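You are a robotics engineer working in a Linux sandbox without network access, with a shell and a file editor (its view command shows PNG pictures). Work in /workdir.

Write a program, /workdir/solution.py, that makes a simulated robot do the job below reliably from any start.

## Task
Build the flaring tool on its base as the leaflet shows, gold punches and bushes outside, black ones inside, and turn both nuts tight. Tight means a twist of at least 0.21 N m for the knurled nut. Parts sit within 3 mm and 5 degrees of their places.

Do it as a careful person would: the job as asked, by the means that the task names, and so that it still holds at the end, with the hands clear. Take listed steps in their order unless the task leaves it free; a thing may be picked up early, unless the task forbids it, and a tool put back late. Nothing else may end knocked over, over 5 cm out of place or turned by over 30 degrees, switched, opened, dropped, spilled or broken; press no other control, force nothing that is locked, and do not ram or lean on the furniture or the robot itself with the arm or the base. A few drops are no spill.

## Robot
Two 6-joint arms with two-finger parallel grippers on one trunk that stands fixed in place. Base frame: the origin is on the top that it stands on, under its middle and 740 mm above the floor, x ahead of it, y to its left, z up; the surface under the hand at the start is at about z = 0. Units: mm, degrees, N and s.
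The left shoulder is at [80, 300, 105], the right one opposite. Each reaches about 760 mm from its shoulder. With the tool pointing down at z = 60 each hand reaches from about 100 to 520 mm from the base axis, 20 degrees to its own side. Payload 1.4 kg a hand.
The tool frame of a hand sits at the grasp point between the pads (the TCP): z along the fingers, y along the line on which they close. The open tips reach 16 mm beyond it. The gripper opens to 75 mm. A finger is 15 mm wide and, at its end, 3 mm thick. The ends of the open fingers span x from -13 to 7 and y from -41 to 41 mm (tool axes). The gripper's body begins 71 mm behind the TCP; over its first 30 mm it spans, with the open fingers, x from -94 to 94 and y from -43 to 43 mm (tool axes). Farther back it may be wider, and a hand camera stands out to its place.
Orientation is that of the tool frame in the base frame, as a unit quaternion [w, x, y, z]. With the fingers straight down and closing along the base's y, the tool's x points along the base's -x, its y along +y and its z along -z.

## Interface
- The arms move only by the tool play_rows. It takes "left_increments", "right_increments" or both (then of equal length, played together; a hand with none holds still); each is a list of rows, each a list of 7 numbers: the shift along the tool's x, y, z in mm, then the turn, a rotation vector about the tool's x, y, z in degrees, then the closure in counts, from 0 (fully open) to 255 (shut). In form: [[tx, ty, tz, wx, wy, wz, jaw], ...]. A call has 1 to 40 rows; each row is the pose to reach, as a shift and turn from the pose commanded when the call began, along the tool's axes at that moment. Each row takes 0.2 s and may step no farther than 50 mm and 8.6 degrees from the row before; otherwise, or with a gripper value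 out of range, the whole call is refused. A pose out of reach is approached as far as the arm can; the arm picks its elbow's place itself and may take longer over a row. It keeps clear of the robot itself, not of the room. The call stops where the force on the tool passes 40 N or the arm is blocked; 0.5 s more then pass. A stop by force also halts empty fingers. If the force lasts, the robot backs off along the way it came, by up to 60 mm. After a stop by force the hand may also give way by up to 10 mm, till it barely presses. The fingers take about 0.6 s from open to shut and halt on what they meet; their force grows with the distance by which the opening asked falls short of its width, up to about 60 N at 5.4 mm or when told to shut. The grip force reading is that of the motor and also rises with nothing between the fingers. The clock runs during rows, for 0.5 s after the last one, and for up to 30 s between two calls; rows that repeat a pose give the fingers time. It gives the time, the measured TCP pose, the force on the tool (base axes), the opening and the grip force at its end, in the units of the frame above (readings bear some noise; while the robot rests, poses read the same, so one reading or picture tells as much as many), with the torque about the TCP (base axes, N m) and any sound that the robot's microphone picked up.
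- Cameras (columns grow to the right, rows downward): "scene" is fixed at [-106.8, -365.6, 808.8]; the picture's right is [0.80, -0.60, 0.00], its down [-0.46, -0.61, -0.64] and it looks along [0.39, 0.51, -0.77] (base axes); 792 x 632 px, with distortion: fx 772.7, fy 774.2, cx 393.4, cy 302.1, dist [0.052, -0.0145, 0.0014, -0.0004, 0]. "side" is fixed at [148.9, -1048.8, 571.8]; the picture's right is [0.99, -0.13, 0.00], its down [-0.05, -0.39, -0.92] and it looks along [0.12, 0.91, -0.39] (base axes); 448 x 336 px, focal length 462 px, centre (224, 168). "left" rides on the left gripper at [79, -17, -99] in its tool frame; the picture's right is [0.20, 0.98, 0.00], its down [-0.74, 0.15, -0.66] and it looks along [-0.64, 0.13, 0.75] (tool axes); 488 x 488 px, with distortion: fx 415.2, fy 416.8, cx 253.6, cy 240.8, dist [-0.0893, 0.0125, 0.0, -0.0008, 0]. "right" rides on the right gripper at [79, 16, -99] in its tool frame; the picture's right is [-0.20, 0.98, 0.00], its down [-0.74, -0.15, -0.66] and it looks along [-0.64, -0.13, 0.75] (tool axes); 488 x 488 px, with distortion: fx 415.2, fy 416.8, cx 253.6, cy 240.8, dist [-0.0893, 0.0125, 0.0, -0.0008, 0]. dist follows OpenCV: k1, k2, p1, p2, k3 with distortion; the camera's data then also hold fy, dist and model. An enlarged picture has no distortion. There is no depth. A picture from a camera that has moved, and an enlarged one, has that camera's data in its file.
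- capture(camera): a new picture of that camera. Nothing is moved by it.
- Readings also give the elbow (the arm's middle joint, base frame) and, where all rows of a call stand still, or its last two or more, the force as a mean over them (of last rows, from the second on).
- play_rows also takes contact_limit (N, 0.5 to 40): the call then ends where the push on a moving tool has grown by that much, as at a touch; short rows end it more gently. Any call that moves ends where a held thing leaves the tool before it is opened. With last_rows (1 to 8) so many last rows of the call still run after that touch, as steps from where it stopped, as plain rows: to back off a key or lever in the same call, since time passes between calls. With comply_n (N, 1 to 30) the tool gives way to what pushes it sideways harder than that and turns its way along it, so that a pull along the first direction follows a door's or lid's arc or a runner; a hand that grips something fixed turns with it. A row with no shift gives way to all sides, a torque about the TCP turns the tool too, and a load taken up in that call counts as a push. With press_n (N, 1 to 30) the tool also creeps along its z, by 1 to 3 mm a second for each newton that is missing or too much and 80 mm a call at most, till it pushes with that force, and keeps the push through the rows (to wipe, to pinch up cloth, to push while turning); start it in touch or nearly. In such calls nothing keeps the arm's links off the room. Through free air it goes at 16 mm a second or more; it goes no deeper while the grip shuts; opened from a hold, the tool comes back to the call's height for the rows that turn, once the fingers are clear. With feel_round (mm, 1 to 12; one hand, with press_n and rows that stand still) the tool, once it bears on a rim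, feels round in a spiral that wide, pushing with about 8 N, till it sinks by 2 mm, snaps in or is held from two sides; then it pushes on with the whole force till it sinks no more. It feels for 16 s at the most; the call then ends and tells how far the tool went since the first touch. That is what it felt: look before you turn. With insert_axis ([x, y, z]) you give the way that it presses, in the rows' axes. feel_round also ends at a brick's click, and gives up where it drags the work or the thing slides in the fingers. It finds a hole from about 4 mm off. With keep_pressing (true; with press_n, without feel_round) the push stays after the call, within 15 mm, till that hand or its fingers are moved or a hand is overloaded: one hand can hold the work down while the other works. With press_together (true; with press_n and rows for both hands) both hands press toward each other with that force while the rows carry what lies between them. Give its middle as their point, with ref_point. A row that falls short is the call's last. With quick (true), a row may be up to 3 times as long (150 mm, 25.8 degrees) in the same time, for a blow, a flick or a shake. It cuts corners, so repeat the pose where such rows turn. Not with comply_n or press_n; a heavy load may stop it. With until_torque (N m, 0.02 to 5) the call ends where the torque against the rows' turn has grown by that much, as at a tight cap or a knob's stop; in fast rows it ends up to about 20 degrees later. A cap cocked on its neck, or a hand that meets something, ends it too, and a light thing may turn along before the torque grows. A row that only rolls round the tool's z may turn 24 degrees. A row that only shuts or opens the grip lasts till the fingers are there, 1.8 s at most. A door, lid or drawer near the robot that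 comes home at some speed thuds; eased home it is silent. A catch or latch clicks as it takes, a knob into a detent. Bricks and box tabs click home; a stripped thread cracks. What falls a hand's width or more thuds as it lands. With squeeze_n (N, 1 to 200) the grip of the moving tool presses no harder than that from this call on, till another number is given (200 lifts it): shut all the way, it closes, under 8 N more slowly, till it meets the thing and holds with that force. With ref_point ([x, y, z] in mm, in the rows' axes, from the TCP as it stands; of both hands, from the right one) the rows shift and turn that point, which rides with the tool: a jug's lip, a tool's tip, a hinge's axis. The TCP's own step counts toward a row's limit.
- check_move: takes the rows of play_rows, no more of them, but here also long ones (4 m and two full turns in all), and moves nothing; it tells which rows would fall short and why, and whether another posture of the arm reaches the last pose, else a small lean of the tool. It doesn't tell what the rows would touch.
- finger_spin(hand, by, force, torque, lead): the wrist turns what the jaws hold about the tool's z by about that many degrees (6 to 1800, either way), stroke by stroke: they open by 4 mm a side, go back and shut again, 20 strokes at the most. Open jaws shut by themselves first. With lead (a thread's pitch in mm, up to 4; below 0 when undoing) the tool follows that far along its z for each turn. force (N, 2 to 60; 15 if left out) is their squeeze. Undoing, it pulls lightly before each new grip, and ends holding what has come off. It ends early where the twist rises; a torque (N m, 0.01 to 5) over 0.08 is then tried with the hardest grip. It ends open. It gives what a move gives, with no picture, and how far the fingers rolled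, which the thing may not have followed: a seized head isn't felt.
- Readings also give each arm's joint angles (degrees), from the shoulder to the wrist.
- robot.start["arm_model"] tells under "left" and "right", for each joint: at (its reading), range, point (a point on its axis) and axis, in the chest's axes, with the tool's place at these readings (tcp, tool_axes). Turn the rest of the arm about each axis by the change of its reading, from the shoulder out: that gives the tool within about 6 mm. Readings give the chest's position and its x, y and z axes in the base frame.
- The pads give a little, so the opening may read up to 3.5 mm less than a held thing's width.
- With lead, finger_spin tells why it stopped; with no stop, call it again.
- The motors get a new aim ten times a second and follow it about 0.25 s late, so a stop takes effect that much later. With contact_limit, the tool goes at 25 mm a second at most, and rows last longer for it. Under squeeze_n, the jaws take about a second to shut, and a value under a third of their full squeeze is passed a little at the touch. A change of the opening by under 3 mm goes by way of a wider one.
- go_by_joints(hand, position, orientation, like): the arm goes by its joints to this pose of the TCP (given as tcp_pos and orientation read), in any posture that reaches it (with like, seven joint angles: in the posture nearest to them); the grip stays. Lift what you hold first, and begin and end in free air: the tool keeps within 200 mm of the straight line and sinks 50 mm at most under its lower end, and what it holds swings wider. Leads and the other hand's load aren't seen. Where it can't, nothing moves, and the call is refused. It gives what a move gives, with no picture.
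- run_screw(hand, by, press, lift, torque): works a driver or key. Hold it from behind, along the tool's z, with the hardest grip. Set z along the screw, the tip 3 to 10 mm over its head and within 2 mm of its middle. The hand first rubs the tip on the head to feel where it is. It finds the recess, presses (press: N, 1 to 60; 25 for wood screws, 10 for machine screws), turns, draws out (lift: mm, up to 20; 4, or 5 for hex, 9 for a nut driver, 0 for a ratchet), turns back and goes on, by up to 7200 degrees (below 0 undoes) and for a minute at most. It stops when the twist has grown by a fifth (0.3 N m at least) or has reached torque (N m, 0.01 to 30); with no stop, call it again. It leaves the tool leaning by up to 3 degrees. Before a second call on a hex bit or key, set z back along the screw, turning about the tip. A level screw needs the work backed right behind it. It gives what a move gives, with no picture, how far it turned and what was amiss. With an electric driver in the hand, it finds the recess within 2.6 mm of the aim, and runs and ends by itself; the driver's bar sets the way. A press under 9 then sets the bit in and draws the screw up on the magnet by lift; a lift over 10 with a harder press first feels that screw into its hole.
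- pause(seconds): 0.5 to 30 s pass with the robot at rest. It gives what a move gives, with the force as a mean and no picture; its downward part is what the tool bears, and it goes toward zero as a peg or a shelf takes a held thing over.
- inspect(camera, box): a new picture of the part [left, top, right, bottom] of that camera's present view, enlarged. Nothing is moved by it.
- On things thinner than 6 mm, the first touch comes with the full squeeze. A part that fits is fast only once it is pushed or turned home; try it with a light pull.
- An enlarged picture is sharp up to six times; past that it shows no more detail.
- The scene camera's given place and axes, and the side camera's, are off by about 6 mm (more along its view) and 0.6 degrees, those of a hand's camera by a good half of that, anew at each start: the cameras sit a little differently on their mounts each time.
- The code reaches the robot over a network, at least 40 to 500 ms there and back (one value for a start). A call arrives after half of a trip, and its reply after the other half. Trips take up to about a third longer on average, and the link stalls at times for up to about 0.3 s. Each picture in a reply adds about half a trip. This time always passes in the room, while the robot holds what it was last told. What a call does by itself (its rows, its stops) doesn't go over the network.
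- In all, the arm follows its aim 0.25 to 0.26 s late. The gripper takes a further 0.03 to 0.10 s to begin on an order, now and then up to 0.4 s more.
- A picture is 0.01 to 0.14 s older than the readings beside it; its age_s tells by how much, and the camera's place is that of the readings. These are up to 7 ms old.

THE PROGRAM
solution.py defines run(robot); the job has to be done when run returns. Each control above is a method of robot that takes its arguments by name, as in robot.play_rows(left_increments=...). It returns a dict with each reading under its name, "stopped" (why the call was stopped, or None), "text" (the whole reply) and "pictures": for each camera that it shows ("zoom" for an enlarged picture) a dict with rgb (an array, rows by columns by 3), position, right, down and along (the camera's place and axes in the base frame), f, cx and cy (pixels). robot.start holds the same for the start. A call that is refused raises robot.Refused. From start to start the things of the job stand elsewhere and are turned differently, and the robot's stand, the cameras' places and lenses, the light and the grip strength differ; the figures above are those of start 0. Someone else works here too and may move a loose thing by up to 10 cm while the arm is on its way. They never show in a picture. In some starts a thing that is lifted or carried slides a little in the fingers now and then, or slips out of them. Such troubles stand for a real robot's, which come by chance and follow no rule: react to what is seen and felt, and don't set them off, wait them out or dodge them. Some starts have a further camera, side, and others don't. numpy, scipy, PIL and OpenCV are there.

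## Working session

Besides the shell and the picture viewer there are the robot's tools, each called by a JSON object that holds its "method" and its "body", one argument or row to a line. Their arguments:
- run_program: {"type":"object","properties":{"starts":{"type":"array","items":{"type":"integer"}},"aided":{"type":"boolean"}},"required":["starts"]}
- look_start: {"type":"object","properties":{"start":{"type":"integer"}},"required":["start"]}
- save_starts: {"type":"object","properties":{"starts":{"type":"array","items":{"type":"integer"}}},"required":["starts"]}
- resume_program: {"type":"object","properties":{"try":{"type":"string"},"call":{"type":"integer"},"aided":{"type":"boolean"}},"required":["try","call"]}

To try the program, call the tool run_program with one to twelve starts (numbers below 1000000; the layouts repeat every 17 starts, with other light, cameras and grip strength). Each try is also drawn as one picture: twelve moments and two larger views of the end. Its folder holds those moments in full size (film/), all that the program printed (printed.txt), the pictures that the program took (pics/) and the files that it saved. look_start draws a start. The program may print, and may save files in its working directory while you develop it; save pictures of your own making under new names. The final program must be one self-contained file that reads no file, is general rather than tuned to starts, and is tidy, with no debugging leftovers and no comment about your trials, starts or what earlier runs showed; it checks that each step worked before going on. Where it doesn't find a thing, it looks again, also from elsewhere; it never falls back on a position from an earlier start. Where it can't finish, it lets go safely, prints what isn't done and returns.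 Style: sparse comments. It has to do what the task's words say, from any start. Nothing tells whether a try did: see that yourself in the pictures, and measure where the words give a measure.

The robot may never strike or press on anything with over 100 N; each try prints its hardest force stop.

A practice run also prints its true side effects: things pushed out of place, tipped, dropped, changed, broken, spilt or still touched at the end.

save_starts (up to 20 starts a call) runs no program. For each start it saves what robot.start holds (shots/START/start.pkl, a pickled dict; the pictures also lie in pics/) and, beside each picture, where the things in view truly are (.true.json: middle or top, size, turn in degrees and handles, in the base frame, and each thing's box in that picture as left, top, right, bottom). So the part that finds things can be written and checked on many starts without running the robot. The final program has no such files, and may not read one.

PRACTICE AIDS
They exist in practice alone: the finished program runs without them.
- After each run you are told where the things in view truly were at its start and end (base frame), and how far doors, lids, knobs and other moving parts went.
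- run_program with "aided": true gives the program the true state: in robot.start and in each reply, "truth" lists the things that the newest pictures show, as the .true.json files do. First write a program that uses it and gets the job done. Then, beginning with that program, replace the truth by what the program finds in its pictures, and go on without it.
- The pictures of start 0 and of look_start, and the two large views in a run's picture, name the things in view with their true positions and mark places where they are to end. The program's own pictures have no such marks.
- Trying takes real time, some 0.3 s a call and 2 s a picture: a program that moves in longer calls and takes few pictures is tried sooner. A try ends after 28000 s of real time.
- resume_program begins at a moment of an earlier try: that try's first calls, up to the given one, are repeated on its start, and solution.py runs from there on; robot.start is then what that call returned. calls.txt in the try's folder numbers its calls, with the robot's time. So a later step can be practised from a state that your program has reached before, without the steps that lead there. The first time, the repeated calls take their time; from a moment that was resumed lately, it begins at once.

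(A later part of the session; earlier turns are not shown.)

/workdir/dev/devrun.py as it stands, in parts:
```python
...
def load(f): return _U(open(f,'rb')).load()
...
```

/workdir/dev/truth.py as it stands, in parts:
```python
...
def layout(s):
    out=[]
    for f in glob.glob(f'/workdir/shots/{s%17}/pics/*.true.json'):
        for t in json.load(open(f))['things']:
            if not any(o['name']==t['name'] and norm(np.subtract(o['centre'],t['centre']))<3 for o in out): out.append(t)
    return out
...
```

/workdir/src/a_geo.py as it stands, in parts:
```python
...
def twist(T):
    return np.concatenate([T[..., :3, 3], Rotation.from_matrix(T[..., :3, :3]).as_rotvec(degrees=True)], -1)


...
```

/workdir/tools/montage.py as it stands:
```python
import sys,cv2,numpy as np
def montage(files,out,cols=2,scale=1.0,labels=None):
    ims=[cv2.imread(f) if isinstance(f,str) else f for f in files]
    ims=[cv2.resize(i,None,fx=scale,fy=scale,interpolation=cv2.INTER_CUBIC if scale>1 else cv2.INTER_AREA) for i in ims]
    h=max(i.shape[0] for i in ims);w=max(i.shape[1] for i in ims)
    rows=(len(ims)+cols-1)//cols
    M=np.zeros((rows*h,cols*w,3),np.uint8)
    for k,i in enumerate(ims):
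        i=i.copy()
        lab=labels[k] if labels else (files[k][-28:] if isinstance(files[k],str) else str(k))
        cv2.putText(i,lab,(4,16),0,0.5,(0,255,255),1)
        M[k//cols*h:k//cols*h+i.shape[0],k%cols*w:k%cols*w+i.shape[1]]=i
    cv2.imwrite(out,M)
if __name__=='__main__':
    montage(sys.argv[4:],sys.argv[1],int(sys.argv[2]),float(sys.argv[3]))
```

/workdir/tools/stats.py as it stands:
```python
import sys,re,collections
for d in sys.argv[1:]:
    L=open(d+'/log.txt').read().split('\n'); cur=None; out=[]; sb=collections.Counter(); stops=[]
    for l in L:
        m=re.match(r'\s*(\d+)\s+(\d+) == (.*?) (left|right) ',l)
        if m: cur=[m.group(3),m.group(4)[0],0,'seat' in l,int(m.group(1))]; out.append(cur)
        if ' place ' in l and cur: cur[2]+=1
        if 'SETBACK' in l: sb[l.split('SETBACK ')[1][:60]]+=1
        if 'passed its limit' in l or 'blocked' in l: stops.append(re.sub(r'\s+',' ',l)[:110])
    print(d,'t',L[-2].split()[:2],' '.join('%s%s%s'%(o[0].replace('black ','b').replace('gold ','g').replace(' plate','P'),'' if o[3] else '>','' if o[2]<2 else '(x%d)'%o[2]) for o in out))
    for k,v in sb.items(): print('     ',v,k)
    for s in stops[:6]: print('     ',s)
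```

{"method": "run_program", "body": {
  "starts": [59,60,61,62,63,64,65,66]
}}

```text
start 59: the program ran to its end; ended at 1662 s after 914 calls; force stops 0; side effects: none; picture: runs/032_start59/film.png
truly, at the start (base frame, mm): tool base middle [481.0, -73.0, 58.0], turned -75.0 degrees; die plate middle [217.0, -171.0, 7.0], turned -153.0 degrees; punch plate middle [375.0, -392.0, 29.0], turned -88.0 degrees; backing plate middle [461.0, -389.0, 26.0], turned -88.0 degrees; gold die bush middle [332.0, 244.0, 34.0], turned -86.0 degrees; gold punch middle [352.0, -232.0, 5.0], turned 153.0 degrees; black die bush middle [339.0, 140.0, 34.0], turned -86.0 degrees; black punch middle [392.0, 347.0, 5.0], turned -145.0 degrees; black die bush middle [342.0, 88.0, 34.0], turned -86.0 degrees; black punch middle [640.0, 213.0, 5.0], turned -157.0 degrees; gold die bush middle [335.0, 192.0, 34.0], turned -86.0 degrees; gold punch middle [245.0, 321.0, 5.0], turned 74.0 degrees; dowel pin middle [427.0, 306.0, 20.0], turned 3.0 degrees; brass collar middle [439.0, 199.0, 40.0], turned -86.0 degrees; die spring middle [491.0, 202.0, 54.0], turned -86.0 degrees; dowel pin middle [260.0, 43.0, 20.0], turned 7.0 degrees
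truly, at the end (base frame, mm): tool base middle [207.0, -62.0, 58.0], turned -17.0 degrees; die plate middle [207.0, -62.0, 29.0], turned 163.0 degrees; punch plate middle [207.0, -62.0, 77.0], turned -17.0 degrees; backing plate middle [207.0, -62.0, 98.0], turned -17.0 degrees; gold die bush middle [176.0, -53.0, 35.0], turned -122.0 degrees; gold punch middle [239.0, -71.0, 74.0], turned -163.0 degrees; black die bush middle [197.0, -59.0, 35.0], turned -107.0 degrees; black punch middle [218.0, -65.0, 74.0], turned 1.0 degrees; black die bush middle [218.0, -65.0, 35.0], turned -107.0 degrees; black punch middle [196.0, -59.0, 74.0], turned 83.0 degrees; gold die bush middle [239.0, -72.0, 35.0], turned -76.0 degrees; gold punch middle [175.0, -52.0, 74.0], turned -29.0 degrees; dowel pin middle [159.0, -47.0, 26.0], turned 133.0 degrees; brass collar middle [130.0, -39.0, 27.0], turned -152.0 degrees; die spring middle [130.0, -38.0, 51.0], turned -152.0 degrees; dowel pin middle [255.0, -76.0, 26.0], turned -9.0 degrees
Setback: the right arm was stopped: stopped in row 13 (right hand): the held thing left the tool; the commanded pose is now the measured one
Done: the tool is built and both nuts are tight.

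start 60: the program ran to its end; ended at 1958 s after 1144 calls; force stops 0; side effects: ft punch3 is still touched; picture: runs/032_start60/film.png
truly, at the start (base frame, mm): tool base middle [387.0, 209.0, 58.0], turned -87.0 degrees; die plate middle [240.0, 70.0, 7.0], turned -97.0 degrees; punch plate middle [230.0, -228.0, 16.0], turned 134.0 degrees; backing plate middle [458.0, -185.0, 26.0], turned -90.0 degrees; gold die bush middle [267.0, 508.0, 34.0], turned -90.0 degrees; gold punch middle [380.0, 606.0, 5.0], turned 34.0 degrees; black die bush middle [267.0, 404.0, 34.0], turned -90.0 degrees; black punch middle [263.0, 321.0, 25.0], turned 47.0 degrees; black die bush middle [267.0, 352.0, 34.0], turned -90.0 degrees; black punch middle [279.0, 265.0, 5.0], turned 118.0 degrees; gold die bush middle [267.0, 456.0, 34.0], turned -90.0 degrees; gold punch middle [204.0, 305.0, 5.0], turned -44.0 degrees; dowel pin middle [301.0, 548.0, 20.0], turned -93.0 degrees; brass collar middle [371.0, 456.0, 40.0], turned -90.0 degrees; die spring middle [423.0, 456.0, 54.0], turned -90.0 degrees; dowel pin middle [497.0, 274.0, 20.0], turned -27.0 degrees
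truly, at the end (base frame, mm): tool base middle [219.0, 44.0, 58.0], turned -134.0 degrees; die plate middle [220.0, 44.0, 29.0], turned -134.0 degrees; punch plate middle [219.0, 43.0, 77.0], turned -134.0 degrees; backing plate middle [459.0, -185.0, 26.0], turned -90.0 degrees; gold die bush middle [242.0, 67.0, 35.0], turned 122.0 degrees; gold punch middle [242.0, 67.0, 74.0], turned 84.0 degrees; black die bush middle [227.0, 51.0, 35.0], turned -119.0 degrees; black punch middle [212.0, 36.0, 74.0], turned -92.0 degrees; black die bush middle [212.0, 36.0, 35.0], turned -163.0 degrees; black punch middle [279.0, 265.0, 5.0], turned 118.0 degrees; gold die bush middle [197.0, 20.0, 35.0], turned 105.0 degrees; gold punch middle [203.0, 315.0, 71.0], turned -34.0 degrees; dowel pin middle [185.0, 8.0, 26.0], turned 147.0 degrees; brass collar middle [275.0, 101.0, 27.0], turned -149.0 degrees; die spring middle [274.0, 102.0, 51.0], turned -164.0 degrees; dowel pin middle [254.0, 80.0, 26.0], turned 108.0 degrees
Setback: the die plate is not where it was
Setback: the fingers met something beside the punch plate
Setback: the fingers met something beside the punch plate
Setback: the fingers met something beside the punch plate
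Setback: the fingers met something beside the punch plate
Setback: the fingers met something beside the punch plate
Setback: the fingers met something beside the gold punch
Setback: the fingers met something beside the gold punch
Setback: the fingers met something beside the gold punch
Setback: the fingers met something beside the gold punch
Setback: the fingers met something beside the gold punch
Setback: the fingers met something beside the gold punch
Setback: the fingers met something beside the gold punch
Setback: no free path for the right arm
Setback: no free path for the right arm
Setback: no free path for the right arm
Not done (too many setbacks). Not fitted: black punch, gold punch, backing plate, nut, nut. Nuts not tight: 2.
While leaving: no free path for the right arm
While leaving: no free path for the right arm
While leaving: no free path for the right arm

start 61: the program ran to its end; ended at 1709 s after 980 calls; force stops 0; side effects: none; picture: runs/032_start61/film.png
truly, at the start (base frame, mm): tool base middle [361.0, 112.0, 58.0], turned 50.0 degrees; die plate middle [229.0, -188.0, 7.0], turned -96.0 degrees; punch plate middle [368.0, -138.0, 13.0], turned -163.0 degrees; backing plate middle [567.0, -245.0, 26.0], turned -83.0 degrees; gold die bush middle [317.0, 458.0, 34.0], turned -90.0 degrees; gold punch middle [503.0, 171.0, 5.0], turned -64.0 degrees; black die bush middle [317.0, 354.0, 34.0], turned -90.0 degrees; black punch middle [251.0, 287.0, 5.0], turned -124.0 degrees; black die bush middle [317.0, 302.0, 34.0], turned -90.0 degrees; black punch middle [531.0, 441.0, 5.0], turned -147.0 degrees; gold die bush middle [317.0, 406.0, 34.0], turned -90.0 degrees; gold punch middle [337.0, 230.0, 5.0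], turned -100.0 degrees; dowel pin middle [259.0, 462.0, 20.0], turned 118.0 degrees; brass collar middle [421.0, 406.0, 40.0], turned -90.0 degrees; die spring middle [473.0, 406.0, 54.0], turned -90.0 degrees; dowel pin middle [211.0, 178.0, 20.0], turned 74.0 degrees
truly, at the end (base frame, mm): tool base middle [232.0, 76.0, 58.0], turned 22.0 degrees; die plate middle [232.0, 76.0, 29.0], turned -157.0 degrees; punch plate middle [232.0, 76.0, 77.0], turned -158.0 degrees; backing plate middle [232.0, 76.0, 98.0], turned -158.0 degrees; gold die bush middle [263.0, 89.0, 35.0], turned -157.0 degrees; black die bush middle [242.0, 80.0, 35.0], turned -127.0 degrees; black die bush middle [222.0, 72.0, 35.0], turned -142.0 degrees; gold die bush middle [202.0, 63.0, 35.0], turned 23.0 degrees; dowel pin middle [279.0, 95.0, 26.0], turned 5.0 degrees; brass collar middle [306.0, 106.0, 27.0], turned -158.0 degrees; die spring middle [306.0, 107.0, 51.0], turned -142.0 degrees; dowel pin middle [186.0, 57.0, 26.0], turned 112.0 degrees; brass collar middle [158.0, 46.0, 27.0], turned -173.0 degrees; die spring middle [158.0, 46.0, 51.0], turned -172.0 degrees; knurled nut middle [306.0, 107.0, 109.0], turned 152.0 degrees; knurled nut middle [158.0, 45.0, 110.0], turned 127.0 degrees
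Setback: the base is not where it was
Setback: the backing plate is not where it was
Done: the tool is built and both nuts are tight.

start 62: the program ran to its end; ended at 1798 s after 923 calls; force stops 0; side effects: none; picture: runs/032_start62/film.png
truly, at the start (base frame, mm): tool base middle [484.0, -95.0, 58.0], turned -73.0 degrees; die plate middle [342.0, -208.0, 7.0], turned 131.0 degrees; punch plate middle [205.0, -334.0, 7.0], turned 84.0 degrees; backing plate middle [469.0, -377.0, 26.0], turned -92.0 degrees; gold die bush middle [305.0, 289.0, 34.0], turned -96.0 degrees; gold punch middle [541.0, 91.0, 5.0], turned -176.0 degrees; black die bush middle [295.0, 185.0, 34.0], turned -96.0 degrees; black punch middle [486.0, 49.0, 5.0], turned -94.0 degrees; black die bush middle [289.0, 134.0, 34.0], turned -96.0 degrees; black punch middle [243.0, 7.0, 5.0], turned 100.0 degrees; gold die bush middle [300.0, 237.0, 34.0], turned -96.0 degrees; gold punch middle [202.0, 204.0, 5.0], turned -85.0 degrees; dowel pin middle [502.0, 343.0, 20.0], turned -25.0 degrees; brass collar middle [403.0, 227.0, 40.0], turned -96.0 degrees; die spring middle [455.0, 222.0, 54.0], turned -96.0 degrees; dowel pin middle [203.0, 126.0, 20.0], turned -112.0 degrees
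truly, at the end (base frame, mm): tool base middle [233.0, -61.0, 58.0], turned -13.0 degrees; die plate middle [233.0, -61.0, 29.0], turned 167.0 degrees; punch plate middle [233.0, -61.0, 77.0], turned -13.0 degrees; backing plate middle [233.0, -61.0, 98.0], turned 167.0 degrees; black punch middle [222.0, -59.0, 74.0], turned 171.0 degrees; gold punch middle [265.0, -68.0, 74.0], turned -16.0 degrees; dowel pin middle [184.0, -50.0, 26.0], turned 111.0 degrees; brass collar middle [311.0, -78.0, 27.0], turned -147.0 degrees; die spring middle [155.0, -43.0, 51.0], turned -163.0 degrees; dowel pin middle [282.0, -72.0, 26.0], turned 84.0 degrees; brass collar middle [155.0, -43.0, 27.0], turned -148.0 degrees; die spring middle [311.0, -78.0, 51.0], turned -132.0 degrees; knurled nut middle [155.0, -43.0, 110.0], turned 116.0 degrees; knurled nut middle [311.0, -78.0, 110.0], turned -119.0 degrees; tool plate rest middle [383.0, -374.0, 11.0], turned -92.0 degrees; tool parts block middle [375.0, 203.0, 21.0], turned -96.0 degrees
Done: the tool is built and both nuts are tight.

start 63: the program ran to its end; ended at 1568 s after 922 calls; force stops 0; side effects: none; picture: runs/032_start63/film.png
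truly, at the start (base frame, mm): tool base middle [467.0, -40.0, 58.0], turned -77.0 degrees; die plate middle [201.0, -268.0, 7.0], turned -83.0 degrees; punch plate middle [395.0, -330.0, 29.0], turned -110.0 degrees; backing plate middle [475.0, -360.0, 26.0], turned -110.0 degrees; gold die bush middle [303.0, 332.0, 34.0], turned -93.0 degrees; gold punch middle [597.0, 264.0, 5.0], turned 61.0 degrees; black die bush middle [298.0, 228.0, 34.0], turned -93.0 degrees; black punch middle [202.0, 152.0, 5.0], turned 118.0 degrees; black die bush middle [295.0, 176.0, 34.0], turned -93.0 degrees; black punch middle [537.0, 177.0, 5.0], turned 128.0 degrees; gold die bush middle [300.0, 280.0, 34.0], turned -93.0 degrees; gold punch middle [391.0, 385.0, 5.0], turned 94.0 degrees; dowel pin middle [302.0, 407.0, 20.0], turned 135.0 degrees; brass collar middle [404.0, 275.0, 40.0], turned -93.0 degrees; die spring middle [456.0, 272.0, 54.0], turned -93.0 degrees; dowel pin middle [342.0, -118.0, 20.0], turned 161.0 degrees
truly, at the end (base frame, mm): tool base middle [222.0, 2.0, 58.0], turned -34.0 degrees; die plate middle [221.0, 3.0, 29.0], turned -34.0 degrees; punch plate middle [222.0, 3.0, 77.0], turned 146.0 degrees; backing plate middle [222.0, 3.0, 98.0], turned -34.0 degrees; black punch middle [213.0, 9.0, 74.0], turned -45.0 degrees; brass collar middle [288.0, -43.0, 27.0], turned -140.0 degrees; die spring middle [155.0, 48.0, 51.0], turned -154.0 degrees; dowel pin middle [263.0, -25.0, 26.0], turned 157.0 degrees; brass collar middle [155.0, 47.0, 27.0], turned -139.0 degrees; die spring middle [288.0, -43.0, 51.0], turned -139.0 degrees; knurled nut middle [155.0, 47.0, 110.0], turned 168.0 degrees; knurled nut middle [288.0, -43.0, 110.0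], turned -139.0 degrees; tool plate rest middle [395.0, -330.0, 11.0], turned -110.0 degrees; tool parts block middle [377.0, 250.0, 21.0], turned -93.0 degrees
Done: the tool is built and both nuts are tight.

start 64: the program ran to its end; ended at 2500 s after 1338 calls; force stops 0; side effects: none; picture: runs/032_start64/film.png
truly, at the start (base frame, mm): tool base middle [514.0, -134.0, 58.0], turned -87.0 degrees; die plate middle [316.0, -498.0, 15.0], turned 129.0 degrees; punch plate middle [339.0, -180.0, 7.0], turned 28.0 degrees; backing plate middle [558.0, -479.0, 26.0], turned -100.0 degrees; gold die bush middle [317.0, 258.0, 34.0], turned -90.0 degrees; gold punch middle [210.0, 157.0, 5.0], turned -78.0 degrees; black die bush middle [317.0, 154.0, 34.0], turned -90.0 degrees; black punch middle [362.0, 5.0, 5.0], turned 87.0 degrees; black die bush middle [317.0, 102.0, 34.0], turned -90.0 degrees; black punch middle [506.0, 43.0, 5.0], turned 115.0 degrees; gold die bush middle [317.0, 206.0, 34.0], turned -90.0 degrees; gold punch middle [218.0, 339.0, 5.0], turned -34.0 degrees; dowel pin middle [406.0, 64.0, 20.0], turned -176.0 degrees; brass collar middle [421.0, 206.0, 40.0], turned -90.0 degrees; die spring middle [473.0, 206.0, 54.0], turned -90.0 degrees; dowel pin middle [523.0, 305.0, 20.0], turned -65.0 degrees
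truly, at the end (base frame, mm): tool base middle [225.0, -14.0, 58.0], turned -93.0 degrees; die plate middle [225.0, -14.0, 29.0], turned -93.0 degrees; punch plate middle [225.0, -14.0, 77.0], turned 87.0 degrees; backing plate middle [225.0, -14.0, 98.0], turned -93.0 degrees; brass collar middle [221.0, -93.0, 27.0], turned -138.0 degrees; die spring middle [229.0, 67.0, 51.0], turned -123.0 degrees; brass collar middle [229.0, 66.0, 27.0], turned 102.0 degrees; die spring middle [221.0, -94.0, 51.0], turned -138.0 degrees; knurled nut middle [229.0, 66.0, 110.0], turned -137.0 degrees; knurled nut middle [221.0, -94.0, 110.0], turned -161.0 degrees; tool plate rest middle [473.0, -463.0, 11.0], turned -100.0 degrees; tool parts block middle [395.0, 180.0, 21.0], turned -90.0 degrees
Setback: the base is not where it was drawn to
Setback: the dowel does not go in
Setback: the base is not where it was
Setback: the backing plate is not where it was
Done: the tool is built and both nuts are tight.

start 65: the program ran to its end; ended at 1698 s after 944 calls; force stops 0; side effects: none; picture: runs/032_start65/film.png
truly, at the start (base frame, mm): tool base middle [225.0, 53.0, 58.0], turned -147.0 degrees; die plate middle [214.0, -181.0, 7.0], turned -62.0 degrees; punch plate middle [419.0, -324.0, 29.0], turned -111.0 degrees; backing plate middle [499.0, -354.0, 26.0], turned -111.0 degrees; gold die bush middle [304.0, 355.0, 34.0], turned -92.0 degrees; gold punch middle [376.0, 500.0, 5.0], turned 79.0 degrees; black die bush middle [301.0, 252.0, 34.0], turned -92.0 degrees; black punch middle [444.0, 408.0, 5.0], turned 103.0 degrees; black die bush middle [299.0, 200.0, 34.0], turned -92.0 degrees; black punch middle [629.0, 355.0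, 5.0], turned -19.0 degrees; gold die bush middle [302.0, 304.0, 34.0], turned -92.0 degrees; gold punch middle [566.0, 336.0, 5.0], turned 16.0 degrees; dowel pin middle [303.0, 412.0, 20.0], turned -33.0 degrees; brass collar middle [406.0, 300.0, 40.0], turned -92.0 degrees; die spring middle [458.0, 298.0, 54.0], turned -92.0 degrees; dowel pin middle [376.0, 436.0, 20.0], turned -156.0 degrees
truly, at the end (base frame, mm): tool base middle [225.0, 53.0, 58.0], turned -147.0 degrees; die plate middle [225.0, 53.0, 29.0], turned -147.0 degrees; punch plate middle [225.0, 52.0, 77.0], turned -147.0 degrees; backing plate middle [225.0, 52.0, 98.0], turned -147.0 degrees; brass collar middle [292.0, 96.0, 27.0], turned 78.0 degrees; die spring middle [292.0, 96.0, 51.0], turned -132.0 degrees; brass collar middle [158.0, 9.0, 27.0], turned 63.0 degrees; die spring middle [158.0, 9.0, 51.0], turned -162.0 degrees; knurled nut middle [292.0, 96.0, 110.0], turned -142.0 degrees; knurled nut middle [158.0, 9.0, 109.0], turned 133.0 degrees; tool plate rest middle [419.0, -324.0, 11.0], turned -111.0 degrees; tool parts block middle [380.0, 275.0, 21.0], turned -92.0 degrees
Done: the tool is built and both nuts are tight.

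start 66: the program ran to its end; ended at 1839 s after 1089 calls; force stops 0; side effects: none; picture: runs/032_start66/film.png
truly, at the start (base frame, mm): tool base middle [455.0, 166.0, 58.0], turned -85.0 degrees; die plate middle [160.0, -89.0, 7.0], turned 106.0 degrees; punch plate middle [271.0, 93.0, 7.0], turned 133.0 degrees; backing plate middle [519.0, -176.0, 26.0], turned -84.0 degrees; gold die bush middle [168.0, 400.0, 34.0], turned -95.0 degrees; gold punch middle [421.0, 528.0, 5.0], turned 46.0 degrees; black die bush middle [158.0, 297.0, 34.0], turned -95.0 degrees; black punch middle [285.0, 486.0, 5.0], turned -151.0 degrees; black die bush middle [153.0, 245.0, 34.0], turned -95.0 degrees; black punch middle [635.0, 406.0, 5.0], turned -96.0 degrees; gold die bush middle [163.0, 349.0, 34.0], turned -95.0 degrees; gold punch middle [538.0, 493.0, 5.0], turned -125.0 degrees; dowel pin middle [172.0, 529.0, 20.0], turned -107.0 degrees; brass collar middle [266.0, 339.0, 40.0], turned -95.0 degrees; die spring middle [318.0, 334.0, 54.0], turned -95.0 degrees; dowel pin middle [305.0, 556.0, 20.0], turned 131.0 degrees
truly, at the end (base frame, mm): tool base middle [242.0, 13.0, 58.0], turned -139.0 degrees; die plate middle [243.0, 12.0, 29.0], turned 41.0 degrees; punch plate middle [242.0, 13.0, 77.0], turned -139.0 degrees; backing plate middle [242.0, 13.0, 98.0], turned -139.0 degrees; gold punch middle [267.0, 35.0, 74.0], turned -16.0 degrees; black die bush middle [234.0, 5.0, 35.0], turned -108.0 degrees; gold punch middle [217.0, -9.0, 74.0], turned 56.0 degrees; dowel pin middle [280.0, 45.0, 26.0], turned 114.0 degrees; brass collar middle [302.0, 64.0, 27.0], turned 86.0 degrees; die spring middle [302.0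, 65.0, 51.0], turned -154.0 degrees; dowel pin middle [204.0, -20.0, 26.0], turned -173.0 degrees; brass collar middle [182.0, -40.0, 27.0], turned -140.0 degrees; die spring middle [181.0, -40.0, 51.0], turned -154.0 degrees; knurled nut middle [303.0, 65.0, 110.0], turned 78.0 degrees; knurled nut middle [181.0, -40.0, 110.0], turned -121.0 degrees; tool parts block middle [238.0, 316.0, 21.0], turned -95.0 degrees
Setback: the jaws did not close on the die plate
Setback: the die plate is not where it was
Done: the tool is built and both nuts are tight.
```

```bash
cd /workdir; python3 tools/stats.py runs/032*; awk '/== punch plate/{p=1} p' runs/032_start60/log.txt | grep -vE "slab|pin |missing" | cut -c1-230 | head -90
```

```text
runs/032_start59 t ['2736', '1662'] dieP> drag> drag> dowel dowel dieP bbush bbush gbush gbush collar collar spring spring punchP bpunch gpunch gpunch bpunch backingP backingP nut nut
      1 the right arm was stopped: stopped in row 13 (right hand): t
runs/032_start60 t ['2316', '1958'] dieP> dieP> drag> dowel dowel dieP bbush bbush gbush gbush collar collar spring spring punchP punchP punchP punchP punchP punchP(x2) bpunch gpunch gpunch gpunch gpunch gpunch gpunch gpunch gpunch gpunch
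      1 the die plate is not where it was
      5 the fingers met something beside the punch plate
      7 the fingers met something beside the gold punch
      3 no free path for the right arm
runs/032_start61 t ['2752', '1708'] drag> dowel dowel dieP bbush bbush gbush gbush collar collar spring spring punchP gpunch gpunch bpunch bpunch> bpunch backingP backingP nut nut(x2)
      1 the base is not where it was
      1 the backing plate is not where it was
runs/032_start62 t ['2815', '1798'] dieP> bpunch> drag> drag> dowel dowel dieP bbush bbush gbush gbush collar collar spring spring punchP bpunch gpunch gpunch bpunch backingP nut nut
runs/032_start63 t ['2788', '1568'] dowel> drag> drag> dowel dowel dieP bbush bbush gbush gbush collar collar spring spring punchP gpunch bpunch gpunch bpunch backingP nut nut
runs/032_start64 t ['3886', '2499'] punchP> drag> punchP> drag> dowel(x4) dowel dowel dieP bbush bbush gbush gbush collar collar spring spring punchP gpunch gpunch bpunch bpunch> bpunch backingP backingP nut nut
      1 the base is not where it was drawn to
      1 the dowel does not go in
      1 the base is not where it was
      1 the backing plate is not where it was
runs/032_start65 t ['2802', '1697'] dowel dowel dieP bbush bbush gbush gbush collar collar spring spring punchP gpunch bpunch bpunch> bpunch gpunch> gpunch backingP nut nut
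runs/032_start66 t ['2963', '1838'] punchP> dieP> drag> dowel dowel dieP dieP bbush gbush gbush bbush> bbush collar collar spring spring punchP bpunch gpunch gpunch bpunch backingP nut nut
      1 the jaws did not close on the die plate
      1 the die plate is not where it was
1142 1007 == punch plate right [ 226.9 -224.9   15.3] seat 3 [ 0. -0.  7. -0. 15.  0.]
1147 1013    fit#553 punch plate   sup 0.93 sc 0.52 n 446 [ 3.1 -5.2  0.2  0.1 -0.1  0.1] [0.3 0.3 0.4]
1149 1015    fit#555 punch plate   sup 0.91 sc 0.51 n 430 [ 0.4 -0.8 -0.7 -0.1 -0.2 -0.1] [0.2 0.3 0.3]
1151 1017    STOP play_rows 556 stopped in row 6 (right hand): the force on the tool changed by as much as was asked; the commanded pose now lies on the row's line, as far along as the tool got
1151 1017 SETBACK the fingers met something beside the punch plate
1210 1062    fit#591 base          sup 0.89 sc 0.49 n 539 [ 0.3  0.9 -0.2 -0.   0.  -0.2] [0.7 1.  1. ]
1210 1062    fit#591 board         sup 0.94 sc 0.50 n 326 [ 0.1 -0.2  0.1  0.  -0.  -0. ] [0.9 1.5 0.9]
1210 1062 checkpoint 592
1214 1067    fit#594 punch plate   sup 0.82 sc 0.46 n 392 [ 1.2  1.4 -1.5 -0.9  0.7 -0.1] [0.4 0.3 0.5]
1218 1072    fit#596 punch plate   sup 0.68 sc 0.38 n 381 [-1.9 -2.8  1.1  0.5  0.2  0.4] [0.2 0.2 0.8]
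1218 1072 == punch plate right [ 229.7 -232.2   14.3] seat 6 [-0. -0.  7. -0. 10. -0.]
1221 1075    fit#598 punch plate   sup 0.88 sc 0.51 n 456 [-0.3  4.7 -0.2 -0.2 -0.1 -0.2] [0.2 0.3 0.5]
1223 1077    fit#600 punch plate   sup 0.92 sc 0.52 n 446 [-0.4  0.2 -0.1 -0.   0.   0.1] [0.2 0.2 0.3]
1225 1079    STOP play_rows 601 stopped in row 5 (right hand): the force on the tool changed by as much as was asked; the commanded pose now lies on the row's line, as far along as the tool got
1225 1079 SETBACK the fingers met something beside the punch plate
1295 1127    fit#634 base          sup 0.88 sc 0.49 n 539 [ 0.3  0.8 -0.2 -0.   0.  -0.2] [0.7 1.  1. ]
1295 1127    fit#634 board         sup 0.95 sc 0.51 n 326 [ 0.1 -0.2  0.1  0.  -0.  -0. ] [0.9 1.5 0.9]
1295 1127 checkpoint 635
1299 1132    fit#637 punch plate   sup 0.81 sc 0.45 n 397 [ 2.8 -2.3 -0.5 -0.3 -0.1 -0.3] [0.4 0.3 0.5]
1303 1136    fit#639 punch plate   sup 0.71 sc 0.38 n 385 [-2.4 -2.6  0.8  0.4  0.   0.3] [0.2 0.2 0.8]
1303 1136 == punch plate right [ 229.5 -232.2   14.2] seat 5 [-0. -0.  7. -0. 10. -0.]
1307 1140    fit#641 punch plate   sup 0.86 sc 0.49 n 455 [-0.   4.2 -0.  -0.1 -0.  -0.2] [0.2 0.3 0.5]
1309 1141    fit#643 punch plate   sup 0.90 sc 0.51 n 448 [-0.5  0.8 -0.2 -0.   0.1  0.1] [0.2 0.2 0.3]
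1311 1144    STOP play_rows 644 stopped in row 5 (right hand): the force on the tool changed by as much as was asked; the commanded pose now lies on the row's line, as far along as the tool got
1311 1144 SETBACK the fingers met something beside the punch plate
1373 1191    fit#677 base          sup 0.88 sc 0.49 n 539 [ 0.2  0.8 -0.2 -0.   0.  -0.2] [0.7 1.  1. ]
1373 1191    fit#677 board         sup 0.94 sc 0.50 n 326 [ 0.1 -0.2  0.1  0.  -0.  -0. ] [0.9 1.5 0.9]
1373 1191 checkpoint 678
1377 1196    fit#680 punch plate   sup 0.82 sc 0.45 n 399 [ 2.8 -2.1 -0.8 -0.2  0.  -0.1] [0.4 0.3 0.5]
1382 1200    fit#682 punch plate   sup 0.69 sc 0.38 n 383 [-2.4 -3.   1.1  0.4  0.1  0.3] [0.2 0.2 0.8]
1382 1200 == punch plate right [ 229.4 -232.3   14.2] seat 4 [-0.  0.  7.  0. 25.  0.]
1390 1210    fit#684 punch plate   sup 0.90 sc 0.52 n 404 [ 1.7  1.   0.6 -0.2 -0.3 -0.3] [0.3 0.3 0.3]
1392 1211    fit#686 punch plate   sup 0.90 sc 0.54 n 415 [-0.1  0.4 -0.1 -0.  -0.1  0.1] [0.2 0.3 0.2]
1394 1214    STOP play_rows 687 stopped in row 5 (right hand): the force on the tool changed by as much as was asked; the commanded pose now lies on the row's line, as far along as the tool got
1394 1214 SETBACK the fingers met something beside the punch plate
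1454 1258    fit#719 base          sup 0.88 sc 0.49 n 539 [ 0.2  0.8 -0.2 -0.   0.  -0.2] [0.7 1.  1. ]
1454 1258    fit#719 board         sup 0.95 sc 0.50 n 326 [ 0.1 -0.2  0.1  0.  -0.  -0. ] [0.9 1.5 0.9]
1454 1258 checkpoint 720
1458 1263    fit#722 punch plate   sup 0.80 sc 0.45 n 390 [ 1.2  1.3 -1.3 -0.2  0.2 -0.3] [0.4 0.3 0.5]
1461 1267    fit#724 punch plate   sup 0.68 sc 0.38 n 381 [-2.3 -2.7  1.1  0.3  0.   0.3] [0.2 0.2 0.8]
1462 1267 == punch plate right [ 229.9 -232.3   14.5] seat 5 [ 0.  -0.  10.5 -0.  30.   0. ]
1469 1277    fit#726 punch plate   sup 0.92 sc 0.53 n 403 [ 1.5  0.5  0.3 -0.1 -0.1 -0.3] [0.3 0.3 0.3]
1471 1278    fit#728 punch plate   sup 0.88 sc 0.53 n 403 [-0.2  0.6  0.1 -0.  -0.   0.2] [0.3 0.3 0.2]
1473 1281    STOP play_rows 729 stopped in row 6 (right hand): the force on the tool changed by as much as was asked; the commanded pose now lies on the row's line, as far along as the tool got
1473 1281 SETBACK the fingers met something beside the punch plate
1531 1326    fit#762 base          sup 0.88 sc 0.49 n 539 [ 0.3  0.8 -0.2 -0.   0.  -0.2] [0.7 1.  1. ]
1531 1326    fit#762 board         sup 0.95 sc 0.50 n 326 [ 0.1 -0.2  0.1  0.  -0.  -0. ] [0.9 1.5 0.9]
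1531 1326 checkpoint 763
1535 1331    fit#765 punch plate   sup 0.81 sc 0.45 n 392 [ 0.8  1.9 -1.6 -0.3  0.1 -0.1] [0.4 0.3 0.5]
1538 1335    fit#767 punch plate   sup 0.70 sc 0.39 n 386 [-2.  -2.8  0.9  0.4  0.1  0.3] [0.2 0.2 0.8]
1538 1335 == punch plate right [ 230.  -232.1   14.3] seat 3 [-14.5   0.   10.9  -0.   15.    0. ]
1543 1344    fit#769 punch plate   sup 0.90 sc 0.52 n 454 [ 1.3  0.8 -0.1 -0.1 -0.1 -0.4] [0.3 0.3 0.4]
1545 1346    fit#771 punch plate   sup 0.89 sc 0.50 n 468 [-0.3  0.9  0.3 -0.1 -0.1  0.3] [0.2 0.3 0.2]
1550 1353   at [ 0.2  0.8  0.1 -0.1 -0.  -0.1]
1553 1356   grip 43.7
1557 1358    fit#780 punch plate   sup 0.81 sc 0.48 n 497 [-0.1 -0.  -0.2 -0.1  0.1  0.2] [0.2 0.1 0.2]
1557 1358   place 2.8821973687029607 0.0 [65.  16.3 94.4 54.8  4.2 18.2]
1565 1363    fit#782 punch plate   sup 0.86 sc 0.46 n 496 [ 1.6  0.2  2.  -0.6  1.7  0. ] [0.1 0.1 0.2]
1565 1363   place 2.814388418933256 0.0 [65.5 15.1 95.7 53.3  5.4 18.5]
1568 1366    fit#784 punch plate   sup 0.86 sc 0.46 n 495 [-0.  -0.   0.1 -0.3  0.   0.1] [0.1 0.1 0.2]
1569 1366    fit#785 base          sup 0.81 sc 0.66 n 63 [-0.8  0.7  0.   0.   0.  -0.2] [2.1 2.2 1. ]
1572 1369    fit#788 base          sup 0.81 sc 0.66 n 62 [-0.6  0.6  0.   0.   0.  -0.2] [2.1 2.2 1. ]
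1576 1372   at gate 47 (0, 0) 1.5 [-0.5 -0. ] [-0.  -0.1  0.  -0.9  0.6  0.4]
1577 1374   push 37 36.4 [ 0.1 -0.6] [1.3, 3.7, 0.5]
1581 1375    fit#795 base          sup 1.00 sc 0.74 n 119 [-1.3 -0.1 -0.4 -0.1 -0.  -0.3] [0.5 0.5 0.5]
1584 1379   at gate 29 (0, 0) 1.5 [0.1 0.7] [-0.1 -0.  -0.3 -0.5  0.2  0.3]
1587 1380   push 19 20.6 [-0.4 -0.1] [0.0, 0.5, 0.0]
1592 1383   push -1.5 0.3 [-0.7 -0.1] [0.3, -0.4, -0.1]
1597 1387    fit#804 base          sup 0.94 sc 0.59 n 205 [-0.9 -0.2 -1.6 -0.1  0.2 -0.3] [0.7 0.7 0.5]
1597 1387    fit#804 punch plate   sup 0.93 sc 0.55 n 311 [ 0.   0.   0.7 -0.2  0.2 -0.1] [0.2 0.2 0.3]
1597 1387 checkpoint 804
1598 1387 == black punch left [269.4 320.   24.7] seat 3 [ 0.  0. 11.  0. 20.  0.]
1604 1395    fit#807 black punch   sup 0.77 sc 0.43 n 217 [-0.2  1.3 -0.7  1.1  0.1 -0. ] [0.1 0.4 0.5]
1604 1395   colour black punch [np.float64(0.0), np.float64(0.89)]
1606 1397    fit#809 black punch   sup 0.86 sc 0.48 n 297 [-0.2 -0.  -0.4  0.4 -0.2 -0.2] [0.1 0.3 0.3]
1616 1404   at [-0.7  1.  -0.3 -0.1 -0.4 -0.2]
1621 1407   grip 10.4
1625 1409    fit#818 black punch   sup 0.87 sc 0.54 n 235 [ 0.7  0.2 -0.6 -0.   4.1  0. ] [0.2 0.1 0.4]
1625 1409   place 4.015525397239082 3.0 [-59.1  -5.  116.3  44.8   0.4  -0.4]
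1633 1415    fit#820 black punch   sup 0.88 sc 0.59 n 233 [ 0.1 -0.  -0.1  0.1 -0.  -0. ] [0.2 0.1 0.4]
1635 1415    fit#821 base          sup 0.79 sc 0.42 n 961 [-0.4 -0.5  0.1 -0.2  0.1 -0.1] [0.1 0.1 0.2]
1638 1417    fit#823 base          sup 0.77 sc 0.40 n 1088 [-0.5 -0.4  0.2 -0.2  0.1 -0.1] [0.1 0.1 0.1]
1643 1422   at gate 30 (0, 0) 0.2 [0.8 0.3] [ 0.1 -1.3  0.4 -0.1  1.3  0.5]
1645 1423   push 20 19.3 [-0.   0.9] [0.4, -2.4, 1.4]
1647 1424    fit#830 base          sup 0.78 sc 0.39 n 1269 [-0.4 -0.4  0.1 -0.2  0.3 -0.3] [0.1 0.1 0.1]
1652 1428   at gate 18 (0, 0) 0.4 [-0.3  0.6] [-0.1 -1.1  0.1  0.4  1.1  0.4]
1656 1429   push 8 8.6 [ 0.5 -0.2] [0.5, -1.2, 1.6]
1662 1431   push 1.5 2.8 [ 0.6 -0.2] [-0.2, -0.2, 5.7]
1671 1435    fit#839 base          sup 0.79 sc 0.42 n 858 [-0.8 -0.6  0.  -0.1  0.1 -0.1] [0.1 0.1 0.2]
1671 1435    fit#839 black punch   sup 0.93 sc 0.57 n 66 [ 0.1  0.  -0.1 -0.1  0.1 -0. ] [0.2 0.3 0.4]
```

View /workdir/runs/032_start60/film.png

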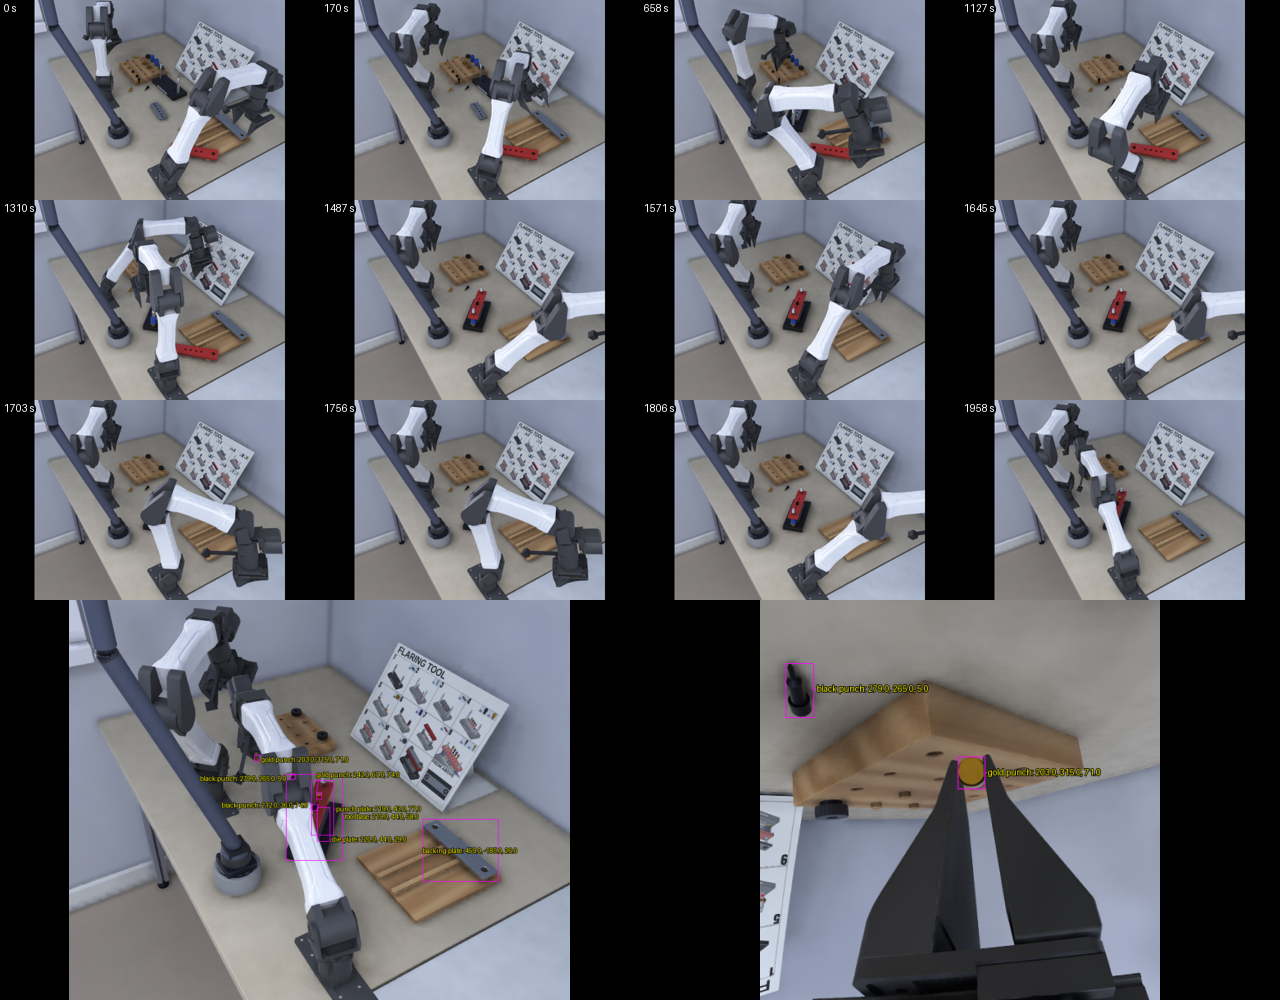

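```bash
cd /workdir; awk '/== gold punch/{p=1} p' runs/032_start60/log.txt | grep -vE "slab|pin |missing|fit#.*(base|board) |checkpoint|colour" | cut -c1-150 | head -90; sed -n '554,558p;599,602p' runs/032_start60/calls.txt | cut -c1-400
```

```text
1673 1435 == gold punch right [210.1 304.1   5.1] seat 11 [ -0.  -0.  11.   0. -40.   0.]
1683 1449    fit#842 gold punch    sup 0.85 sc 0.42 n 254 [ 0.4  3.1  1.3  0.4 -0.4  0. ] [0.5 0.4 0.3]
1684 1451    TEXT 843 right hand out of reach, approached as far as the arm can: row 3 (row 3: the arm would meet the robot's body; short by 6.0 mm an
1684 1451 SETBACK the fingers met something beside the gold punch
1738 1490 == gold punch right [210.5 307.1   6.4] seat 9 [ -0.  -0.  11.   0. -40.  -0.]
1748 1504    fit#875 gold punch    sup 0.85 sc 0.44 n 258 [-0.5 -0.2  0.5  0.1 -0.1 -0. ] [0.4 0.4 0.3]
1749 1506    TEXT 876 right hand out of reach, approached as far as the arm can: row 3 (row 3: the arm would meet the robot's body; short by 7.0 mm an
1749 1506 SETBACK the fingers met something beside the gold punch
1802 1545 == gold punch right [210.1 306.9   6.9] seat 9 [ -0.   0.  11.  -0. -40.  -0.]
1812 1556    fit#909 gold punch    sup 0.86 sc 0.45 n 256 [-0.  0.  0.  0. -0. -0.] [0.4 0.4 0.3]
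1813 1558    TEXT 910 right hand out of reach, approached as far as the arm can: row 3 (row 3: the arm would meet the robot's body; short by 8.0 mm an
1813 1558 SETBACK the fingers met something beside the gold punch
1864 1596 == gold punch right [210.  306.9   6.9] seat 9 [  0.   0.  11.  -0. -40.   0.]
1871 1608    fit#942 gold punch    sup 0.86 sc 0.44 n 257 [ 0.5 -0.5  0.1 -0.   0.  -0. ] [0.4 0.4 0.3]
1872 1610    TEXT 943 right hand out of reach, approached as far as the arm can: row 3 (row 3: the arm would meet the robot's body; short by 8.0 mm an
1872 1610 SETBACK the fingers met something beside the gold punch
1926 1648 == gold punch right [210.5 306.5   6.9] seat 9 [  0.   0.  13.  -0. -40.   0.]
1935 1661    fit#975 gold punch    sup 0.86 sc 0.45 n 254 [ 0.3  0.3  0.6  0.  -0.  -0. ] [0.4 0.4 0.3]
1936 1663    TEXT 976 right hand out of reach, approached as far as the arm can: row 3 (row 3: the arm would meet the robot's body; short by 4.0 mm an
1936 1663 SETBACK the fingers met something beside the gold punch
1988 1702 == gold punch right [210.9 306.8   7.6] seat 9 [ -0.  -0.  11.   0. -40.  -0.]
1997 1715    fit#1009 gold punch    sup 0.84 sc 0.44 n 256 [-0.5 -0.1 -0.5 -0.   0.   0. ] [0.4 0.4 0.3]
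1999 1717    TEXT 1010 right hand out of reach, approached as far as the arm can: row 4 (row 4: the arm would meet the robot's body; short by 7.0 mm a
1999 1717 SETBACK the fingers met something beside the gold punch
2054 1756 == gold punch right [210.3 306.7   7.1] seat 9 [  0.  -0.  11.   0. -40.   0.]
2064 1769    fit#1042 gold punch    sup 0.87 sc 0.45 n 256 [ 0.2  0.  -0.2 -0.   0.  -0. ] [0.4 0.4 0.3]
2065 1771    TEXT 1043 right hand out of reach, approached as far as the arm can: row 3 (row 3: the arm would meet the robot's body; short by 7.0 mm a
2065 1771 SETBACK the fingers met something beside the gold punch
2119 1810 == gold punch left [387.4 603.    4.9] seat 13 [  0.  -0.  11.  -0. -45.   0.]
2127 1821    fit#1076 gold punch    sup 0.88 sc 0.47 n 275 [0.3 3.2 0.7 0.5 0.3 1.4] [0.3 0.4 0.3]
2129 1823    fit#1078 gold punch    sup 0.89 sc 0.52 n 251 [-0.3  0.   0.2  0.2  0.1  0.1] [0.3 0.4 0.2]
2134 1830   at [-1.9  0.4  0.2  0.1 -0.7  0. ]
2137 1832   grip 10.4
2140 1834    fit#1087 gold punch    sup 0.93 sc 0.61 n 170 [-1.2  0.1  0.5  0.2  0.6  0.2] [0.3 0.1 0.4]
2140 1834   place 6.291466430927376 3.0 [-82.2  -3.7 133.4  43.7 -43.4  99.2]
2152 1845    fit#1090 gold punch    sup 0.90 sc 0.60 n 167 [ 0.  -0.1  0.3  0.1  0.5  0.1] [0.3 0.1 0.4]
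2161 1852   at gate 30 (0, 0) 1.8 [-0.1  0.1] [-0.3 -0.6  0.  -0.1  0.3 -0.4]
2163 1854   push 20 19.4 [-0.  -0.6] [-0.3, 1.8, 1.1]
2168 1858   at gate 18 (0, 0) 0.4 [-0.2  1.4] [-0.4 -0.6 -0.3  0.7 -0.1 -0.1]
2172 1860   push 8 9.9 [0.  0.2] [-0.2, 0.7, 2.2]
2177 1861   push 1.5 3.3 [0.8 0.6] [-1.3, -0.9, 1.9]
2194 1865    fit#1109 gold punch    sup 0.88 sc 0.56 n 58 [ 0.1  0.   1.4 -0.   0.1 -0. ] [0.2 0.2 2.3]
2198 1871    fit#1111 gold punch    sup 0.97 sc 0.61 n 49 [ 0.  -0.   0.3 -0.   0.  -0. ] [0.2 0.3 0.4]
2200 1871 == gold punch right [210.6 306.7   6.9] seat 12 [  0.   0.  13.  -0. -45.   0.]
2218 1896    fit#1115 gold punch    sup 0.89 sc 0.43 n 264 [ 0.1  0.6  0.7  0.1 -0.1 -0. ] [0.4 0.4 0.3]
2220 1898    fit#1117 gold punch    sup 0.90 sc 0.48 n 235 [ 0.3 -0.2  0.4  0.  -0.  -0.1] [0.4 0.4 0.2]
2221 1901    TEXT 1118 right hand out of reach, approached as far as the arm can: row 6 (row 6: the arm would meet the robot's body; short by 3.0 mm a
2224 1905   at [ 0.1 -0.2  0.5 -0.   0.  -0.3]
2227 1908   grip 10.4
2231 1910    fit#1126 gold punch    sup 0.89 sc 0.56 n 157 [-0.6  0.1  0.8 -0.1  0.2 -0.1] [0.4 0.2 0.5]
2231 1910   place 6.177837969890116 3.0 [ 39.3  19.1 107.1  60.8 -45.1  80.3]
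2239 1910 SETBACK no free path for the right arm
2253 1925    fit#1131 gold punch    sup 0.84 sc 0.57 n 155 [-0.2  0.   0.4 -0.1  0.2 -0.1] [0.4 0.2 0.5]
2262 1928 SETBACK no free path for the right arm
2272 1941    fit#1137 gold punch    sup 0.84 sc 0.58 n 152 [-0.1  0.   0.1 -0.   0.1 -0. ] [0.4 0.2 0.5]
2281 1943 SETBACK no free path for the right arm
2294 1958    fit#1144 gold punch    sup 0.85 sc 0.58 n 151 [-0.   0.   0.1  0.   0.   0. ] [0.4 0.2 0.5]
2316 1958 calls 1144
554 1015.0 s play_rows
555 1015.5 s capture
556 1017.6 s play_rows
557 1019.0 s play_rows
558 1020.4 s play_rows
599 1077.5 s play_rows
600 1077.8 s capture
601 1079.8 s play_rows
602 1081.2 s play_rows
```

```bash
cd /workdir; r=runs/032_start60; python3 tools/montage.py viz/m.png 3 0.6 $r/fits/0553.jpg $r/fits/0555.jpg $r/fits/0686.jpg $r/fits/0594.jpg $r/fits/0771.jpg $r/fits/0591.jpg; cd dev; cat > t_x.py <<'E'
from benches import *
from m_main import *
b=load('/workdir/runs/032_start60/state/592.pkl')
for t in b.things:
    if not t.shape.round: print(t.shape.name,twist(t.T),t.centre)
for t in layout(60):
    if 'rest' in t['name'] or 'plate' in t['name']: print(t)
E
python3 t_x.py
```

```text
board [351.1 428.4   0.    0.    0.   -0.2] [351.1 428.4  20.5]
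base [224.8  43.    0.    0.    0.   46.1] [224.8  43.   58.5]
leaflet [542.1 161.1   0.4   0.4 -59.6   0.7] [618.5 162.1 128.4]
punch plate [ 231.4 -230.8    7.8   -8.1   -4.1  133.9] [ 230.5 -230.9   14.8]
backing plate [ 459.5 -189.9   21.7   -0.4    0.2   90.1] [ 459.5 -189.9   25.7]
rack [ 377.7 -185.6   -0.7   -0.     0.1   -0.1] [ 377.7 -185.6   10.3]
die plate [224.8  43.   22.    0.    0.   46.1] [224.8  43.   29. ]
{'name': 'die plate', 'centre': [240.0, 70.0, 7.0], 'size': [120.0, 40.0, 14.0], 'yaw': -97.0, 'tilt': 0, 'foot_top_z': [0.0, 14.0], 'box': [205, 187, 242, 217]}
{'name': 'punch plate', 'centre': [230.0, -228.0, 16.0], 'size': [196.0, 44.0, 14.0], 'yaw': 134.0, 'tilt': 6, 'foot_top_z': [0.0, 33.0], 'box': [136, 243, 232, 315]}
{'name': 'backing plate', 'centre': [458.0, -185.0, 26.0], 'size': [196.0, 44.0, 8.0], 'yaw': -90.0, 'tilt': 0, 'foot_top_z': [22.0, 30.0], 'box': [328, 234, 370, 313]}
```

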